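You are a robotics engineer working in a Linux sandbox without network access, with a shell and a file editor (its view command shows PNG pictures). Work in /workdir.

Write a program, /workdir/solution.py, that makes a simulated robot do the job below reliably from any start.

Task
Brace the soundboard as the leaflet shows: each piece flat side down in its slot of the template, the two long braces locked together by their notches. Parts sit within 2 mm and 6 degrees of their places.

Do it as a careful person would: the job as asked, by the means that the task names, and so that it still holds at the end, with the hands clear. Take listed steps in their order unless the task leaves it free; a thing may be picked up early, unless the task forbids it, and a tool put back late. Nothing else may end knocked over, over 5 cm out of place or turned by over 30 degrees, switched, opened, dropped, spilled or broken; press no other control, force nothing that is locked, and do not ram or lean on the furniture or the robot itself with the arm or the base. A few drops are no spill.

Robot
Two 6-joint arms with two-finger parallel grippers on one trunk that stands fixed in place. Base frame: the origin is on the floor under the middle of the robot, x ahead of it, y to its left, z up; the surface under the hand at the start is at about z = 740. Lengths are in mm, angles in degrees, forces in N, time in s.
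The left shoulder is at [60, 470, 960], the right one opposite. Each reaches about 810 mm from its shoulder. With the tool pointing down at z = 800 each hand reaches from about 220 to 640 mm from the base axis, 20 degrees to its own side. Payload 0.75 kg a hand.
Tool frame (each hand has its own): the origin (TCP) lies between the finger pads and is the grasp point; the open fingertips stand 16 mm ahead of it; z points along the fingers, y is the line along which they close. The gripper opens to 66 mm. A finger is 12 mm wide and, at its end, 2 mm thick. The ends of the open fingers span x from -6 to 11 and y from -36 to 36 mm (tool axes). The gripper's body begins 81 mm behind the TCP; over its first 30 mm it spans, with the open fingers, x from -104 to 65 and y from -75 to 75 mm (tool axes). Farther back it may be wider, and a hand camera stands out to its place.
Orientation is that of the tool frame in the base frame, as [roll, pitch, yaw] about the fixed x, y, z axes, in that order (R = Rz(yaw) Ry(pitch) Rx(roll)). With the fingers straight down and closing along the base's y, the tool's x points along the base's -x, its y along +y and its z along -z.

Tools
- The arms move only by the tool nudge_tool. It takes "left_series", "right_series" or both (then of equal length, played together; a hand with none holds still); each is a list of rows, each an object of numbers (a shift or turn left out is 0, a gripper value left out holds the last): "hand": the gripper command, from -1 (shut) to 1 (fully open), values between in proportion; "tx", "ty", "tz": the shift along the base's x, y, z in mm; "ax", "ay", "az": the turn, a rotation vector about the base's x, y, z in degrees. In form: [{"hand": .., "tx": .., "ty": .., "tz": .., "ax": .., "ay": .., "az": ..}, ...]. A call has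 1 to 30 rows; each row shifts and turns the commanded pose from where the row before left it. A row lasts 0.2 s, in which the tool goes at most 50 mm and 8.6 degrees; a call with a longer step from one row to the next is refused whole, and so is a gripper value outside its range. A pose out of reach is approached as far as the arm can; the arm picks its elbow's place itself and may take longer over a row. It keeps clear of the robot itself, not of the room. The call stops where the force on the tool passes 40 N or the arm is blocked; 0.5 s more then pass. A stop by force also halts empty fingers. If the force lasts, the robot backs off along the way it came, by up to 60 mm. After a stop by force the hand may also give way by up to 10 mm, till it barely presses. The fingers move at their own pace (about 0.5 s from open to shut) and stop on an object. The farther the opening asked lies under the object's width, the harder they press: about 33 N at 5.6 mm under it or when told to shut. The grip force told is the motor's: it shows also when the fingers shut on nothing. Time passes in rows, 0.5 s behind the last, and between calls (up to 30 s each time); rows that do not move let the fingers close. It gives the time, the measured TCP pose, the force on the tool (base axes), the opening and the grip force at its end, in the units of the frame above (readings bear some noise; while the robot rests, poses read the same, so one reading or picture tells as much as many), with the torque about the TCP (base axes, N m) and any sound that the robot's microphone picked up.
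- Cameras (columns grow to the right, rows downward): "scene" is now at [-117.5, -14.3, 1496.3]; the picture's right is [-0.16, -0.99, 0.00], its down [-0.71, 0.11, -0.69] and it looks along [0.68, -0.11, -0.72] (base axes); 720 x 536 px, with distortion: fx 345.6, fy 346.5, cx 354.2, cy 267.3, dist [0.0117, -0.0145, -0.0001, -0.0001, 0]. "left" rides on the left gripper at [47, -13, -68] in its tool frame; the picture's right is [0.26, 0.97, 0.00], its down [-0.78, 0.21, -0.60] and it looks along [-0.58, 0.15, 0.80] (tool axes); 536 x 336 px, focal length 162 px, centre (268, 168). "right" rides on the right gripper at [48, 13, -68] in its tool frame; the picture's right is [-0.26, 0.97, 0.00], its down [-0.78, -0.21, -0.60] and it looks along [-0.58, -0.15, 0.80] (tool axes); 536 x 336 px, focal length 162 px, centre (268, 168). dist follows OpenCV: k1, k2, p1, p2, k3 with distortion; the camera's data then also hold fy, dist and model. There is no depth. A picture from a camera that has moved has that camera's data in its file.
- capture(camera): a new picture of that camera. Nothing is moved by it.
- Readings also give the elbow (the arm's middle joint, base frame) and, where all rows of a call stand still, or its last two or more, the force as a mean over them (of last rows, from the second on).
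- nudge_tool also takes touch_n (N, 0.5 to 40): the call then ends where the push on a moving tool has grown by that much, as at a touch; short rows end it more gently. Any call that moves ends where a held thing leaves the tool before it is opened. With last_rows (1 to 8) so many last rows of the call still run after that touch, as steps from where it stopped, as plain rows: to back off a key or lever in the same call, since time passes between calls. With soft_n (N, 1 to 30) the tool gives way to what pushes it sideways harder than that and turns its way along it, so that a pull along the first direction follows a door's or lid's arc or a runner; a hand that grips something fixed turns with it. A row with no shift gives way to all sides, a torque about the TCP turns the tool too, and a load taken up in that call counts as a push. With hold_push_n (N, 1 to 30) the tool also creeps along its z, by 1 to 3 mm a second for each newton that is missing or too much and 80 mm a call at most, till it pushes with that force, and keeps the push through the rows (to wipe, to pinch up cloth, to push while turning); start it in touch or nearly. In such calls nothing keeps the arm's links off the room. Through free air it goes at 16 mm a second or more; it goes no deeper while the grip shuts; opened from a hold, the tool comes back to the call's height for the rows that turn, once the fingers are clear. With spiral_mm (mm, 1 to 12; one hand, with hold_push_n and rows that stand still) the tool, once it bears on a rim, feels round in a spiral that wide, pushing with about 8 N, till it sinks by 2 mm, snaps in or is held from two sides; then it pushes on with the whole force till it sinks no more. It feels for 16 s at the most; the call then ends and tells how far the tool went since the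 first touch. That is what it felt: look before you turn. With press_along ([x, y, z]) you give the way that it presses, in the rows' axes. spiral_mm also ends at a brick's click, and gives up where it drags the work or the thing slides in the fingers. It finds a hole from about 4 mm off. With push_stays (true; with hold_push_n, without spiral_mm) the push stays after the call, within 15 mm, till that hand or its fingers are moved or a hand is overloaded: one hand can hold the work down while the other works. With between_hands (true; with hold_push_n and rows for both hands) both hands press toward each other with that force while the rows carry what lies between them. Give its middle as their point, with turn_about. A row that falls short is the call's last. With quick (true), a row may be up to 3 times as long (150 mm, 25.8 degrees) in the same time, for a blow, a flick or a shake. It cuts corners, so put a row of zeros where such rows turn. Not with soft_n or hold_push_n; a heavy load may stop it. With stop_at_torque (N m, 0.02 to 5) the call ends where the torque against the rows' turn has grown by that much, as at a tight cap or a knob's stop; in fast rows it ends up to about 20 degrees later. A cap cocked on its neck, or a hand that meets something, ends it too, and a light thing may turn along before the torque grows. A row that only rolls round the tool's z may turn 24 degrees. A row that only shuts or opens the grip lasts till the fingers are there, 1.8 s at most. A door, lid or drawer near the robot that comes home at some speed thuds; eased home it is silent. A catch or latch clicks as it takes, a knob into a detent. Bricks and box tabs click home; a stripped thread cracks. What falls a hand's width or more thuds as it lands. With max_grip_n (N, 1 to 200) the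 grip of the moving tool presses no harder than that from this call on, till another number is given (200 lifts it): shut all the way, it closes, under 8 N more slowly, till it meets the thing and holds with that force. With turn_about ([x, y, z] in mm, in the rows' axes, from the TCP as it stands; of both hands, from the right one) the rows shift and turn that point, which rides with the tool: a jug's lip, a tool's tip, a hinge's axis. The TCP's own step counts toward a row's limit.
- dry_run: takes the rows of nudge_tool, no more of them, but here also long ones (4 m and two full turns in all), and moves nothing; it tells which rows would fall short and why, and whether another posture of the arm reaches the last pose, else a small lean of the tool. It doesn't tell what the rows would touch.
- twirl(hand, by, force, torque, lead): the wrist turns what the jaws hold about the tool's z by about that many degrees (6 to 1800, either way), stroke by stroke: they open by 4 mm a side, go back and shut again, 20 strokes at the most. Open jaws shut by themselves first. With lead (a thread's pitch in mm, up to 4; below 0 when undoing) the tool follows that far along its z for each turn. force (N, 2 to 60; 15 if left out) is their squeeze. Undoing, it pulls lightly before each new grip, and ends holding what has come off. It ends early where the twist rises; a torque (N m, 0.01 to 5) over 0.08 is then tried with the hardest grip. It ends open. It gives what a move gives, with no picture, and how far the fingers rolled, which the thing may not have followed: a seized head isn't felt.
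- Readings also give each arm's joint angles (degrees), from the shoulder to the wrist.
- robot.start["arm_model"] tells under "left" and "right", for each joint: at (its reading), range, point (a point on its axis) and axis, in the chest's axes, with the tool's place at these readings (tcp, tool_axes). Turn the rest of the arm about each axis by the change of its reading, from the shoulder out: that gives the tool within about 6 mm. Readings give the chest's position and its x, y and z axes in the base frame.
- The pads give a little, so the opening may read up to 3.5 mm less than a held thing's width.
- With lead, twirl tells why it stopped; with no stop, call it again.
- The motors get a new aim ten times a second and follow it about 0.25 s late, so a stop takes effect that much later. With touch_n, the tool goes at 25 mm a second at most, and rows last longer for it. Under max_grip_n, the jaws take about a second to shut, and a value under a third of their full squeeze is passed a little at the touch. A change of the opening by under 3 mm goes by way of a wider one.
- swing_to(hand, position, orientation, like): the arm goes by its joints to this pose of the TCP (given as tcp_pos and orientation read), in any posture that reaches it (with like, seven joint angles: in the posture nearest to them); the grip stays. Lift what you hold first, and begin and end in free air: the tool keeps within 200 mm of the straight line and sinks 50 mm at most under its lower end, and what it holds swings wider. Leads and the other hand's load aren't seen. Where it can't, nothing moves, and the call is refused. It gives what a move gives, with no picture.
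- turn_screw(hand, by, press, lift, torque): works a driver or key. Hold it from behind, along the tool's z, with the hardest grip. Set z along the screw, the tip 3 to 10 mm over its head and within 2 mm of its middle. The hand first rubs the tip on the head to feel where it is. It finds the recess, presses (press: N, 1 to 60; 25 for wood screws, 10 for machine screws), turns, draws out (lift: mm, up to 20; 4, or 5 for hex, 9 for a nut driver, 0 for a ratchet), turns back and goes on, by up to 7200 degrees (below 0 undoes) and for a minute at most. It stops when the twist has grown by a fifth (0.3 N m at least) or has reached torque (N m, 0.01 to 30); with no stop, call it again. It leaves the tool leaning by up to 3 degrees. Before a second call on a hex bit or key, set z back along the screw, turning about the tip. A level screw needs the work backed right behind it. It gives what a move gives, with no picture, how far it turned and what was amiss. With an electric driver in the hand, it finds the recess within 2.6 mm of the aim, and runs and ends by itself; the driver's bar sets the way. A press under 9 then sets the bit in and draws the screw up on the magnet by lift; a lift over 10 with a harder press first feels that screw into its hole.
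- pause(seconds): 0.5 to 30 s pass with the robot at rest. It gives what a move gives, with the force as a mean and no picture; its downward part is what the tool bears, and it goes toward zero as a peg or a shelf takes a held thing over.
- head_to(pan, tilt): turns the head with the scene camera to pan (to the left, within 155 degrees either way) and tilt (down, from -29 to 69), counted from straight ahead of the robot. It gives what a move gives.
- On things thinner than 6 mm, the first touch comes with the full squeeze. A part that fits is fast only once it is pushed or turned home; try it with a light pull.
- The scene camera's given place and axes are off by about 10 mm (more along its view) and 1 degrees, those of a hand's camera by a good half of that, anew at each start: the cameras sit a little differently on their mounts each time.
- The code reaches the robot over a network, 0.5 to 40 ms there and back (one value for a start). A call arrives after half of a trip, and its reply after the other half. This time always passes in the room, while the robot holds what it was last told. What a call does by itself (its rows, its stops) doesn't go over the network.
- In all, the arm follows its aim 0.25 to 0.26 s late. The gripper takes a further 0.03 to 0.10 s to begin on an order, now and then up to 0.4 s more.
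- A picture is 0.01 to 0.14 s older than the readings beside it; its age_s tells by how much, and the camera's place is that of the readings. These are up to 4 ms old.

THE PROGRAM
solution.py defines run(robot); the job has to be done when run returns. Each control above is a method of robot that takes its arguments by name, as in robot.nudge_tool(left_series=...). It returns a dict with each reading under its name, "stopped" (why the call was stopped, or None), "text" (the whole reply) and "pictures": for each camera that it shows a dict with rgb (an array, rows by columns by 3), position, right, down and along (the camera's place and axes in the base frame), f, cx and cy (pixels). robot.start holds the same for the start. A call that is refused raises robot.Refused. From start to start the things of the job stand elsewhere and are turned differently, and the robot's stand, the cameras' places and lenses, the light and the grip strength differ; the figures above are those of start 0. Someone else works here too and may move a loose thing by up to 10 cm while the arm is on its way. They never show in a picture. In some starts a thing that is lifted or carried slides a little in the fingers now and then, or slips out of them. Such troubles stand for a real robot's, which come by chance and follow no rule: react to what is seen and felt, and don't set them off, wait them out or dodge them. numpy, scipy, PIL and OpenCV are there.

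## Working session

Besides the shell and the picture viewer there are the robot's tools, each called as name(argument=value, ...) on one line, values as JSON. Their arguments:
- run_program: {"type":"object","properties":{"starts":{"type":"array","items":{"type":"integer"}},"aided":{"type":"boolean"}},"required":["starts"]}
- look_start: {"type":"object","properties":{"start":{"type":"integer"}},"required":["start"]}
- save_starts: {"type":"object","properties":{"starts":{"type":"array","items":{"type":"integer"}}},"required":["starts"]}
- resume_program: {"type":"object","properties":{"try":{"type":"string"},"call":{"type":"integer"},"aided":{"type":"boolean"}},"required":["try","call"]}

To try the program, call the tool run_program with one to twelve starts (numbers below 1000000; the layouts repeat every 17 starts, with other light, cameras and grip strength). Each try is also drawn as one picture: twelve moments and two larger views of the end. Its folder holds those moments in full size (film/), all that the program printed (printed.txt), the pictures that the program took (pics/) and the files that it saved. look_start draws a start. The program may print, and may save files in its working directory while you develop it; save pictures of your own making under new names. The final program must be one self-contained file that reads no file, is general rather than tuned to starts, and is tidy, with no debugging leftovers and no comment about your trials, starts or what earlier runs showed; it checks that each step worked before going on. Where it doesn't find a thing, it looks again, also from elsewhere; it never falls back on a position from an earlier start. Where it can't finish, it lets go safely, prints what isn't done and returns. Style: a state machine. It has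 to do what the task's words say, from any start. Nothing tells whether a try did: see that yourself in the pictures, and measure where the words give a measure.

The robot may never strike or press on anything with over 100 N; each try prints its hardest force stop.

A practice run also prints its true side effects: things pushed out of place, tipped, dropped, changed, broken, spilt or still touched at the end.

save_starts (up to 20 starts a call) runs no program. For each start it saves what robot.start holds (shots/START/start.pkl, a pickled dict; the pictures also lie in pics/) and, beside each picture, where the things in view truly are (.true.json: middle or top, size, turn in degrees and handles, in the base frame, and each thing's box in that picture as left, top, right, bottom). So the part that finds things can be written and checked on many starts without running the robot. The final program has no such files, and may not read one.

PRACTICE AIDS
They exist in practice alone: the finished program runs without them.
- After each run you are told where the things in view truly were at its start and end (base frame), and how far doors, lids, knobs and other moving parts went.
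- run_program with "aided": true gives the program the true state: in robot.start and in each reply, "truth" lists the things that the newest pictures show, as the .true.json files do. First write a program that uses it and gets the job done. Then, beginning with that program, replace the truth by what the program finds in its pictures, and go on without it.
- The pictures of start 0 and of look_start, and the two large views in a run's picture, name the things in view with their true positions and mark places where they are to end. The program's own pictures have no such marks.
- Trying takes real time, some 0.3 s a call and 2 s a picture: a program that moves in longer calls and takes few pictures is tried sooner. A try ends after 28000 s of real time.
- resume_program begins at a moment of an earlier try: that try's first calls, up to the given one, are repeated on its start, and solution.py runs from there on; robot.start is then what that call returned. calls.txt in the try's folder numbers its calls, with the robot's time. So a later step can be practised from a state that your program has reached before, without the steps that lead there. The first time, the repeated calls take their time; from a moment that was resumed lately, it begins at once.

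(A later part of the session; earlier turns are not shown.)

```bash
cd /workdir && wc -l src/*.py && cat src/k_skill.py
```

```text
   108 src/a_geo.py
    46 src/b_kin.py
   141 src/c_view.py
   208 src/d_template.py
    95 src/e_solid.py
   225 src/f_piece.py
   292 src/g_arm.py
   154 src/h_bench.py
   190 src/i_rig.py
   236 src/j_plan.py
   367 src/k_skill.py
   223 src/l_job.py
  2285 total
# ----------------------------------------------------------------------------
# Finding out exactly how a piece lies
# ----------------------------------------------------------------------------

LYING = spread_of(4, 4, 0.7, 1, 0.3, 4)
ANYHOW = spread_of(4, 4, 4, 8, 5, 5)
IN_HAND = spread_of(3, 0.4, 1.5, 0.8, 3, 0.5)
IN_SLOT = spread_of(2, 2, 2, 5, 2, 2)


class Lost(Trouble):
    """A piece isn't where it was thought to be."""

    def __init__(self, piece):
        super().__init__(f"the {piece.kind} isn't where it should be")


def measure(rig, piece, views, expected, spread):
    """The piece's pose by these views, searched for about the expected one."""
    shape, others = piece.shape, rig.neighbours(piece)
    fit = Fit(shape, views, expected, expected, spread, others)
    for seed in range(2):
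        if fit.share > 0.85:
            break
        start = settle(shape, views, expected, spread * (1 + 2 * seed), seed=seed)[0]
        fit = max(fit, Fit(shape, views, start, expected, spread, others), key=lambda each: each.worth)
    return fit


def sure(fit, piece):
    if fit.share < 0.55:
        raise Lost(piece)
    return fit


def another_view(rig, piece, spread, views):
    """These views and, where there is a place for it, one more from elsewhere."""
    arm = rig.nearest(piece.pose[:3, 3])
    rig.park(rig.other(arm))
    view = rig.view_of(arm, piece, spread, lambda camera: all(norm(camera.eye - other.eye) > 70 for other in views))
    return views + [view] if view else views


def credible(fit, ground):
    """Whether much of the outline shows in two views, round something of wood that is no mere label on the board."""
    shape, hits = fit.shape, sorted(map(len, fit.hits))
    underside = apply(fit.pose, shape.bulk[::2])
    return (fit.worth > 0.65 and hits[-2:][0] > 0.35 * len(shape.points) and shape.merit(fit.views, fit.pose[None])[0] > 0.3
            and np.median(underside[:, 2] - ground.floor[ground.cells(underside)]) > -3)


def hunt(rig, piece, places):
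    """Look closely for a piece over these places, however it may lie; whether it is there."""
    views = []
    for _ in range(3):
        views = another_view(rig, piece, ANYHOW, views)
    found = candidates(piece.shape, views + [rig.scene], places, stances(piece.kind), 4) if views else []
    fits = [fit for fit in (measure(rig, piece, views, pose, ANYHOW) for pose, _ in found) if credible(fit, rig.ground)]
    if fits:
        piece.pose, piece.views = max(fits, key=lambda fit: fit.worth).pose, views
    return bool(fits)


def from_the_side(piece, camera):
    x, y, z = apply(inverse(piece.pose), camera.eye)
    return abs(y) > max(0.6 * z, 1.2 * abs(x))


def examine(rig, piece):
    """Look closely at a piece that stands upright; of a long brace, find which way it lies."""
    arm, notch = rig.nearest(piece.pose[:3, 3]), piece.shape.notch
    rig.park(rig.other(arm))
    view = rig.view_of(arm, piece, LYING, lambda camera: not notch or from_the_side(piece, camera))
    if not view:
        raise Lost(piece)
    fits = [measure(rig, piece, [view], piece.pose @ turn("z", yaw), LYING) for yaw in ((0, 180) if notch else (0,))]
    fit = sure(max(fits, key=lambda each: each.worth), piece)
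    piece.pose, piece.views = fit.pose, [view]
    if notch and not any(other.told_apart for other in rig.pieces):
        tell_apart(rig, piece, arm, fit.views[0])


def tell_apart(rig, piece, arm, view):
    """See whether this long brace has its notch on top or below; the other one is of the other kind."""
    def shows_notch(camera):
        return from_the_side(piece, camera) and camera.sees(notch_pixels(camera, piece.pose)).all()

    if not shows_notch(view):
        view = rig.view_of(arm, piece, LYING, shows_notch)
        if not view:
            raise Trouble("the notch can't be looked at")
        view = sure(measure(rig, piece, [view], piece.pose, spread_of(*[0.01] * 6)), piece).views[0]
    above, below = notch_contrasts(view, piece.pose)
    for other in rig.pieces:
        if other.shape.notch:
            other.kind = "notched long brace" if (above > below) == (other is piece) else "lapped long brace"
            other.told_apart = True


def inspect(rig, arm, second_view=lambda spread: None):
    """Measure how the piece lies in the hand, by the hand's own camera and a second view."""
    piece, own = arm.load, rig.look(arm)
    arm.adopt(own)
    expected = piece.pose = arm.pose @ arm.hold
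    fit = measure(rig, piece, [own], expected, IN_HAND)
    view = second_view(fit.spread)
    if view:
        fit = measure(rig, piece, [own, view], expected, IN_HAND)
    arm.adopt(sure(fit, piece).views[0])
    piece.pose, arm.hold = fit.pose, inverse(arm.pose) @ fit.pose


def seated(rig, piece, goal, views, most_roll):
    """Whether a piece lies flat on the floor of its slot; more views are taken till that is clear."""
    for more in (2, 1, 0):
        fit = measure(rig, piece, views, goal, IN_SLOT)
        along, across, heights, roll = misfit(piece.shape, fit.pose, goal)
        debug_check(piece, fit, goal, max(along, across), heights)
        clear = fit.share > 0.55 and (piece.shape.blur(fit.spread) < 0.75 or not more)
        if clear and max(along, across) < 1.8 and heights[-1] < 1.4 and roll < most_roll:
            piece.pose = goal
            return True
        if more:
            views = another_view(rig, piece, fit.spread if fit.share > 0.55 else IN_SLOT, views)
    piece.pose, piece.views = sure(fit, piece).pose, views
    return False


# ----------------------------------------------------------------------------
# Handling a piece
# ----------------------------------------------------------------------------

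def come_over(rig, piece, arm, tool):
    """Bring a hand over its place on a piece, and measure the piece again with that hand's own camera."""
    rig.park(rig.other(arm))
    rig.travel(arm, raised(piece.pose @ tool, 30))
    spread = ANYHOW if piece.views[1:] else LYING
    fit = sure(measure(rig, piece, piece.views + [rig.look(arm)], piece.pose, spread), piece)
    if len(fit.hits[-1]) < 0.5 * fit.shown[-1]:
        raise Lost(piece)
    arm.adopt(fit.views[-1])
    piece.pose, piece.views = fit.pose, []


def close_on(rig, piece, grip, approach):
    """Lower the fingers from over a piece, and shut them on it."""
    arm, tool, relief = grip.arm, piece.pose @ approach.tool, rig.relief(piece)
    arm.set_fingers(approach.opening)
    sunk = max(-relief.over(relief.known, apply(tool, finger_points(approach.opening))).min(), 0)
    arm.glide(tool @ shift(z=-16) if grip.last_lean else raised(tool, 16), within=1.5)
    arm.glide(raised(tool, sunk), pace=4, within=0.9 if grip.low else 1.3, tries=3)
    if sunk:
        arm.press([(tool, NO_FORCE, 3), (tool, 1.5 * DOWN, 2)])
    debug("grasp", rig, arm, tool)
    if arm.astray(tool)[2] > sunk + (1.6 if grip.low else 3):
        raise Trouble(f"something keeps the fingers off the {piece.kind}")
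    arm.set_fingers(0)
    arm.span = grip.span
    if not arm.grips():
        raise Trouble(f"the fingers missed the {piece.kind}")


def take(rig, piece, move):
    grip, arm = move.grip, move.grip.arm
    come_over(rig, piece, arm, move.approach.tool)
    close_on(rig, piece, grip, move.approach)
    seen = offset(move.approach.tool, inverse(piece.pose) @ arm.pose)
    arm.load, arm.hold = piece, inverse(grip.pose @ twist(seen * [1, 0, 1, 0, 1, 0]))
    arm.rise(15)


def steady(rig, piece, arm, stations):
    """Hold a piece upright in its slot while the other hand works at these poses; whether there was room for that."""
    way = Planner(rig, piece, piece.slot).steadying(arm, stations)
    path = way and rig.route(arm, raised(piece.pose @ way[1].tool, 30), rig.relief())
    if path:
        arm.move(path)
        arm.adopt(rig.look(arm))
        close_on(rig, piece, *way)
    return bool(path)


def withdraw(arm):
    arm.rise(22)
    arm.set_fingers(FULLY_OPEN)


def let_go(arm, pose=None, lean=0.0):
    """Open the fingers on a piece that will come to rest at this pose, and withdraw; from one that leans, along the fingers."""
    arm.set_fingers(arm.span + LEAVING_GAP)
    if arm.load:
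        debug("opened", arm.rig, arm, pose)
        arm.load.pose, arm.load = pose, None
    if lean:
        arm.glide(arm.pose @ shift(z=-12), pace=2)
    withdraw(arm)


def set_down(rig, move):
    arm = move.grip.arm
    tool = move.goal @ tipped(arm.load.shape, move.lean) @ inverse(arm.hold)
    rig.park(rig.other(arm))
    rig.travel(arm, raised(tool, 14))
    arm.adopt(rig.look(arm))
    arm.glide(raised(tool, 6), pace=3, within=1.5)
    arm.press([(tool, NO_FORCE, 7), (tool, 2.5 * DOWN, 4)])
    debug("down", rig, arm, move.goal)
    arm.ease()
    let_go(arm, move.goal, move.lean)


def press_home(rig, piece, goal, arm, touch):
    """Bear on a piece that is nearly in its slot with the shut fingertips, and draw it the rest of the way."""
    come_over(rig, piece, arm, touch.tool)
    tool = piece.pose @ touch.tool
    step = (apply(goal, touch.spot) - apply(piece.pose, touch.spot)) * [1, 1, 0]
    if misfit(piece.shape, piece.pose, goal)[3] > 10:
        step = 0.65 * (step @ goal[:3, 1]) * goal[:3, 1]
    arm.set_fingers(0)
    arm.glide(raised(tool, 5), pace=4, within=1)
    arm.press([(tool, NO_FORCE, 6), (tool, 2.5 * DOWN, 3)])
    debug("touch", rig, arm, tool)
    force = 2.5 * DOWN
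    if norm(step) > 0.6:
        force = arm.slide(tool, arm.astray(tool) * [1, 1, 0] + step + 0.8 * unit(step), unit(step), force)
    arm.press([(arm.pushing[0], force + 4.5 * DOWN, 4)])
    debug("drawn", rig, arm, tool)
    arm.ease()
    withdraw(arm)


class Insertion:
    """Dips a corner of a piece into its slot, slides it into the slot's corner, and lays the piece flat."""

    def __init__(self, rig, move, attempt):
        self.rig, self.arm, self.goal, self.last_lean = rig, move.grip.arm, move.goal, move.lean
        self.shape, self.attempt, self.steadied = self.arm.load.shape, attempt, False
        relief = rig.relief()
        rooms = {way: self.room(way, relief) for way in dips(self.shape, inverse(self.arm.hold), move.lean)}
        ways = [way for way in rooms if rooms[way] > 2] or [way for way in rooms if rooms[way] > -3]
        if not ways:
            raise Trouble(f"the {self.arm.load.kind} can't be put in from this grip")
        pointing = 0 if self.shape.thin else (self.goal @ inverse(self.arm.hold))[:3, 2] @ self.goal[:3, 0]
        ways.sort(key=lambda way: -min(rooms[way], 25) - 40 * pointing * np.sign(way[1]))
        if self.shape.notch == "down":
            ways = [max(ways, key=lambda way: norm(self.tool(*way)[:3, 3] - shoulder(rig.other(self.arm).side)))]
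        self.lean, self.pitch = ways[attempt % len(ways)]
        self.along, self.across = np.copysign(1, self.pitch) * self.goal[:3, 0], -np.sign(self.lean) * self.goal[:3, 1]
        self.arm.goal = self.goal  # debug

    def room(self, way, relief):
        """The room that this way of dipping leaves the joints; less where the fingers come close to other pieces."""
        low, high = self.tool(*way, (1, 1), 1), self.tool(*way, (2, 2), 13)
        close = relief.over(relief.known, apply(low, finger_points(self.arm.opening + 3))).min() < -0.5
        return min(self.arm.solve(low)[1], self.arm.solve(high)[1], 1 if close else np.inf)

    def tool(self, lean, pitch, inward=(0, 0), height=0.0):
        """The tool's pose with the piece tipped, and that far from touching the slot's end and its side."""
        end, side = inward + SLOT_DEPTH * np.tan(np.abs([pitch, lean]) * DEG) - SLOT_PLAY
        at = shift(-np.sign(pitch) * end, np.sign(lean) * side, height)
        return self.goal @ at @ tipped(self.shape, lean, pitch) @ inverse(self.arm.hold)

    def hover(self, inward, rim):
        """Bring the piece over the rim, and measure it there."""
        rig, arm = self.rig, self.arm
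        rig.park(rig.other(arm))
        rig.travel(arm, self.tool(self.lean, self.pitch, inward, rim + 7))
        inspect(rig, arm, lambda spread: rig.view_of(rig.other(arm), arm.load, spread))

    def land(self, inward, rim, floor, weights):
        """Lower the piece with the least weight that gets it down, and slide it to the side.
        Gives the pose and the force that hold it there."""
        arm = self.arm
        arm.glide(self.tool(self.lean, self.pitch, inward, rim + 3), pace=3, within=0.8)
        debug("hover", self.rig, arm, self.goal)
        if self.shape.thin:
            arm.contact = apply(arm.hold, low_corner(self.shape, self.lean, self.pitch))
        down, step = self.tool(self.lean, self.pitch, inward, floor), inward[1] * self.across
        stations = [(down, NO_FORCE, int(rim - floor) + 5)]
        for weight in weights:
            arm.press(stations + [(down, weight * DOWN, 3)])
            debug("landed", self.rig, arm, self.goal)
            stations = []
            if arm.astray(down)[2] < 0.5:
                break
        return arm.slid(down, step), arm.slide(down, step + 0.2 * self.across, self.across, weight * DOWN)

    def lay_thin(self):
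        """Lead one end into the slot's end. The piece then turns flat between the fingers as they come down."""
        self.hover((3.5, 2.2), SLOT_DEPTH)
        arm, force = self.arm, self.land((3.5, 2.2), SLOT_DEPTH, 0.3, (0.5, 1.2, 2))[1]
        level = self.tool(0, self.pitch, (3.5, 0))
        arm.press([(level, force + 1.5 * self.across, 6)])
        force = arm.slide(level, 3.7 * self.along, self.along, force)
        if not arm.grips():
            raise Trouble(f"the {arm.load.kind} has turned over in the fingers")
        arm.contact = FINGERTIP
        tool = self.tool(0, self.pitch, (THIN_DIP * np.tan(abs(self.pitch) * DEG / 2), 0))
        tool = raised(tool, FLOOR_Z + SLOT_DEPTH - apply(tool, finger_points(arm.opening))[:, 2].min())
        force = force * [1, 1, 0] + 4 * DOWN + 2 * self.along
        arm.press([(tool, force, 9), (tool, force + 2 * DOWN, 3)])
        debug("flat", self.rig, arm, tool @ arm.hold)

    def into_corner(self):
        self.hover((3, 1.8), SLOT_DEPTH)
        arm, (beside_wall, force) = self.arm, self.land((3, 1.8), SLOT_DEPTH, 0.3, [3])
        force = arm.slide(beside_wall, 3.2 * self.along, self.along, force)
        flat = self.tool(self.last_lean and self.lean, 0)
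        if self.last_lean:
            arm.press([(flat, force + 2 * DOWN, 8), (flat, 4 * DOWN + (force @ self.across + 1) * self.across, 3)])
        else:
            arm.press([(flat, force + 2 * DOWN + self.along + 1.5 * self.across, 8), (flat, 6 * DOWN, 3)])
        debug("flat", self.rig, arm, self.goal)
        if not self.is_in():
            raise Trouble(f"the {arm.load.kind} didn't go in")

    def over_notch(self):
        """Lead the lapped brace into the other's notch, feel along till its own takes, and work it down."""
        rig, arm = self.rig, self.arm
        self.hover((0, 1.2), 2 * NOTCH_DEPTH)
        stations = [self.tool(lean, 0, height=height) for lean in (self.lean, 0) for height in (0, 23)]
        self.steadied = self.attempt < 3 and steady(rig, rig.long_brace("up"), rig.other(arm), stations)
        beside_wall, force = self.land((0, 1.2), 2 * NOTCH_DEPTH, 2, [2])

        def sunk():
            return arm.astray(beside_wall)[2] < 2.7

        for along in (0, 1.2, -1.2, 2.4, -2.4, 0):
            if not sunk():
                way = np.sign(along - arm.astray(beside_wall) @ self.along) * self.along
                arm.slide(beside_wall, along * self.along, way, force, sunk)
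        if not sunk():
            raise Trouble("the notches don't meet")
        flat = self.tool(0, 0)
        ways = (-0.6 * self.across, self.along, 0.6 * self.across, -self.along)
        arm.press([(flat, 5 * DOWN + 1.5 * self.across, 8)]
                  + [(arm.slid(flat, way), 4 * DOWN + (5 if self.steadied else 3) * way, 4) for way in ways] + [(flat, 6 * DOWN, 3)])
        debug("flat", rig, arm, self.goal)

    def is_in(self):
        """Whether the low edge is seen inside the slot, so that the piece may be let go."""
        rig, arm = self.rig, self.arm
        inspect(rig, arm, lambda spread: rig.look(rig.other(arm)))
        debug("seen", rig, arm, self.goal)
        along, across, heights, _ = misfit(self.shape, arm.load.pose, self.goal)
        if self.last_lean:
            return heights[0] < 1.4 and heights[1] < 2.2 and along < 2.2 and across < 1.8 + abs(self.last_lean) / 25
        return heights[-1] < 2 and across < 1.8 and along < 3.5

    def run(self):
        arm = self.arm
        if self.shape.thin:
            self.lay_thin()
        elif self.shape.notch == "down":
            self.over_notch()
        else:
            self.into_corner()
        # A piece that leans can only fall upright from close by the wall
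        if self.last_lean:
            arm.slide(self.tool(self.lean, 0), 0.2 * self.across, self.across, 1.5 * DOWN)
        else:
            arm.ease()
        let_go(arm, self.goal, self.last_lean)
        if self.steadied:
            let_go(self.rig.other(arm))
```

```bash
cd /workdir && cat src/l_job.py
```

```text
# ----------------------------------------------------------------------------
# The job, as a state machine: each state does one step and names the next
# ----------------------------------------------------------------------------

MOST_EFFORT = 24
MOST_ATTEMPTS = 4
MOST_PRESSES = 2
MOST_MENDS = 4
GLANCES = ((0, 50), (-25, 45), (25, 45), (0, 35))


class Job:
    def __init__(self, robot):
        self.rig = Rig(robot)
        self.piece = self.move = self.touching = self.goal = None
        self.effort = self.attempts = self.presses = self.mends = 0
        self.shunned, self.lost = [], []

    def run(self):
        state = self.prepare
        while state:
            try:
                state = state()
            except (Trouble, np.linalg.LinAlgError) as trouble:
                print(f"Setback: {trouble}")
                self.effort += 1
                if isinstance(trouble, Lost) and self.piece in self.rig.standing():
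                    self.forget(self.piece)
                state = self.recover if self.effort < MOST_EFFORT + 6 else None
        print("Not done: " + ", ".join(self.open_slots()) if self.open_slots() else "All pieces are in their slots.")

    def open_slots(self):
        return [name for name in SLOTS if all(piece.slot != name for piece in self.rig.pieces)]

    def forget(self, piece):
        self.rig.pieces.remove(piece)
        self.lost.append(piece)

    def unexplained(self):
        places = self.rig.ground.places()
        for piece in self.rig.pieces:
            places = beside(piece, places)
        return places

    def missing(self):
        kinds = Counter(kind for kind, *_ in SLOTS.values()) - Counter(piece.kind for piece in self.rig.pieces)
        return list(kinds.elements())

    def take_stock(self):
        self.rig.pieces += [piece for piece in survey(self.rig.scene, self.missing(), self.unexplained())
                            if all(norm((piece.pose - other.pose)[:2, 3]) > 12 for other in self.lost)]

    def pinned(self):
        """Whether the piece is the notched brace, with the lapped one lying across it."""
        lapped = self.rig.long_brace("down")
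        return (self.piece.shape.notch == "up" and lapped is not None
                and norm(apply(self.piece.pose - lapped.pose, (NOTCH_AT, 0, 0))) < 20)

    def stays(self, piece, views):
        """Whether a piece still lies well in its slot; if not, it is the next to be seen to."""
        slot, piece.slot = piece.slot, None
        others, self.piece = self.piece, piece
        if seated(self.rig, piece, piece.pose, views, 5.5):
            piece.slot, self.piece = slot, others
            return True
        print(f"Setback: the {piece.kind} has left its slot")
        self.mends, self.presses = self.mends + 1, 0
        return False

    # The states

    def prepare(self):
        rig = self.rig
        if not rig.look_over_bench():
            pan, tilt = GLANCES[self.effort % len(GLANCES)]
            rig.call("head_to", pan=pan, tilt=tilt)
            raise Trouble("the template doesn't show")
        self.take_stock()
        for arm in rig.arms:
            rig.calibrate(arm)
        return self.survey

    def survey(self):
        self.piece = None
        self.rig.look_over_bench()
        self.take_stock()
        return self.choose if self.open_slots() else self.review

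    def choose(self):
        """Of the pieces for the next slot, one that has been moved already, or else the handiest."""
        rig, slot = self.rig, self.open_slots()[0]
        pieces = [piece for piece in rig.pieces if piece.kind == SLOTS[slot][0] and not piece.slot]
        if not pieces or (SLOTS[slot][0] in self.missing() and any(piece.handled for piece in self.lost)):
            return self.search
        pieces = [piece for piece in pieces if piece.handled] or pieces
        self.piece = min(pieces, key=lambda piece: Planner(rig, piece, slot).best()[0]) if pieces[1:] else pieces[0]
        return self.examine

    def search(self):
        kind, found = SLOTS[self.open_slots()[0]][0], list(heaps(self.unexplained()))
        if self.lost:
            found.sort(key=lambda places: np.linalg.norm(places - self.lost[-1].pose[:3, 3], axis=1).min())
        for places in found:
            piece = Piece(kind, shift(*places.mean(0)))
            if hunt(self.rig, piece, places):
                self.rig.pieces.append(piece)
                self.piece, piece.handled = piece, any(lost.handled for lost in self.lost)
                self.lost = [lost for lost in self.lost if not lost.handled]
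                return self.plan if piece.shape.thin else self.examine
        self.effort += 3
        raise Trouble(f"the {kind} isn't to be found")

    def examine(self):
        rig, piece = self.rig, self.piece
        if not piece.shape.thin:
            examine(rig, piece)
        elif not hunt(rig, piece, rig.ground.about(piece.pose[:3, 3], 28)):
            raise Lost(piece)
        return self.plan if piece.kind == SLOTS[self.open_slots()[0]][0] else self.choose

    def plan(self):
        self.effort += 1
        if self.effort > MOST_EFFORT or self.mends > MOST_MENDS:
            return self.finish
        planner = Planner(self.rig, self.piece, self.open_slots()[0], self.shunned)
        self.touching, self.move = planner.touching(), planner.best()[1]
        if self.touching and (self.presses < MOST_PRESSES or not self.move):
            return self.press
        if self.pinned():
            self.piece = self.rig.long_brace("down")
            self.piece.slot, self.move = None, Planner(self.rig, self.piece, self.piece.kind).aside()
        if not self.move:
            self.forget(self.piece)
            raise Trouble(f"no hand can bring the {self.piece.kind} to its slot")
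        return self.take

    def press(self):
        self.presses += 1
        self.goal = self.touching[0]
        press_home(self.rig, self.piece, *self.touching)
        return self.check

    def take(self):
        self.shunned.append(self.move.grip)
        take(self.rig, self.piece, self.move)
        self.shunned.pop()
        self.piece.handled, self.goal = True, self.move.goal
        self.attempts = self.presses = 0
        return self.insert if self.move.slot else self.set_down

    def set_down(self):
        set_down(self.rig, self.move)
        return self.survey

    def insert(self):
        self.attempts += 1
        Insertion(self.rig, self.move, self.attempts - 1).run()
        return self.check

    def check(self):
        rig, piece = self.rig, self.piece
        views = [rig.look(arm) for arm in rig.arms]
        if not seated(rig, piece, self.goal, views, 5.5 if self.presses else 3.5):
            print(f"Setback: the {piece.kind} isn't seated")
            if piece.shape.thin and not self.presses:
                self.shunned.append(self.move.grip)
            if piece.shape.notch == "down":
                self.stays(rig.long_brace("up"), piece.views)
            return self.plan
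        piece.slot, troubled = self.open_slots()[0], self.effort > 4
        self.effort, self.presses, self.shunned, self.lost = 0, 0, [], []
        return self.review if troubled else self.survey

    def review(self):
        """Make sure that nothing has been knocked out of its slot."""
        rig = self.rig
        views = [view for arm in rig.arms for view in rig.tour(arm, OVERVIEWS)]
        if not all(self.stays(piece, views) for slot in SLOTS for piece in rig.pieces if piece.slot == slot):
            return self.plan
        return self.survey if self.open_slots() else self.finish

    def recover(self):
        """Lift the hands off the work, and go on from what they hold."""
        rig = self.rig
        for arm in sorted(rig.arms, key=lambda arm: not arm.load):
            if arm.load and not arm.grips():
                arm.load.pose = arm.pose @ arm.hold
                self.forget(arm.load)
                arm.load = None
            if not arm.load and arm.reading("grasp_force") > 5:
                arm.set_fingers(arm.opening + 7)
            if arm.pose[2, 3] < FLOOR_Z + 45:
                arm.rise(22)
            if not arm.load:
                arm.set_fingers(FULLY_OPEN)
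        if any(arm.load for arm in rig.arms):
            again = self.move.slot and self.attempts < MOST_ATTEMPTS and self.effort < MOST_EFFORT
            return self.insert if again else self.put_aside
        if self.effort > MOST_EFFORT:
            return self.finish
        return self.survey if all(arm.fingertips for arm in rig.arms) else self.prepare

    def put_aside(self):
        """Set down a piece that doesn't go in from this grip; at worst, right where it is."""
        rig, arm = self.rig, self.move.grip.arm
        self.shunned.append(self.move.grip)
        move = Planner(rig, self.piece, self.open_slots()[0], self.shunned).aside(self.move) if self.move.slot else None
        if not move:
            pose, relief = arm.pose @ arm.hold, rig.relief()
            pose = flat_pose(*pose[:3, 3], yaw_of(pose))
            move = self.move._replace(slot=None, goal=raised(pose, -relief.over(relief.known, apply(pose, self.piece.shape.bulk)).min()))
        self.move = move
        return self.set_down

    def finish(self):
        self.effort = max(self.effort, MOST_EFFORT + 1)
        for arm in self.rig.arms:
            self.rig.park(arm)
        return None


def run(robot):
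    Job(robot).run()
```

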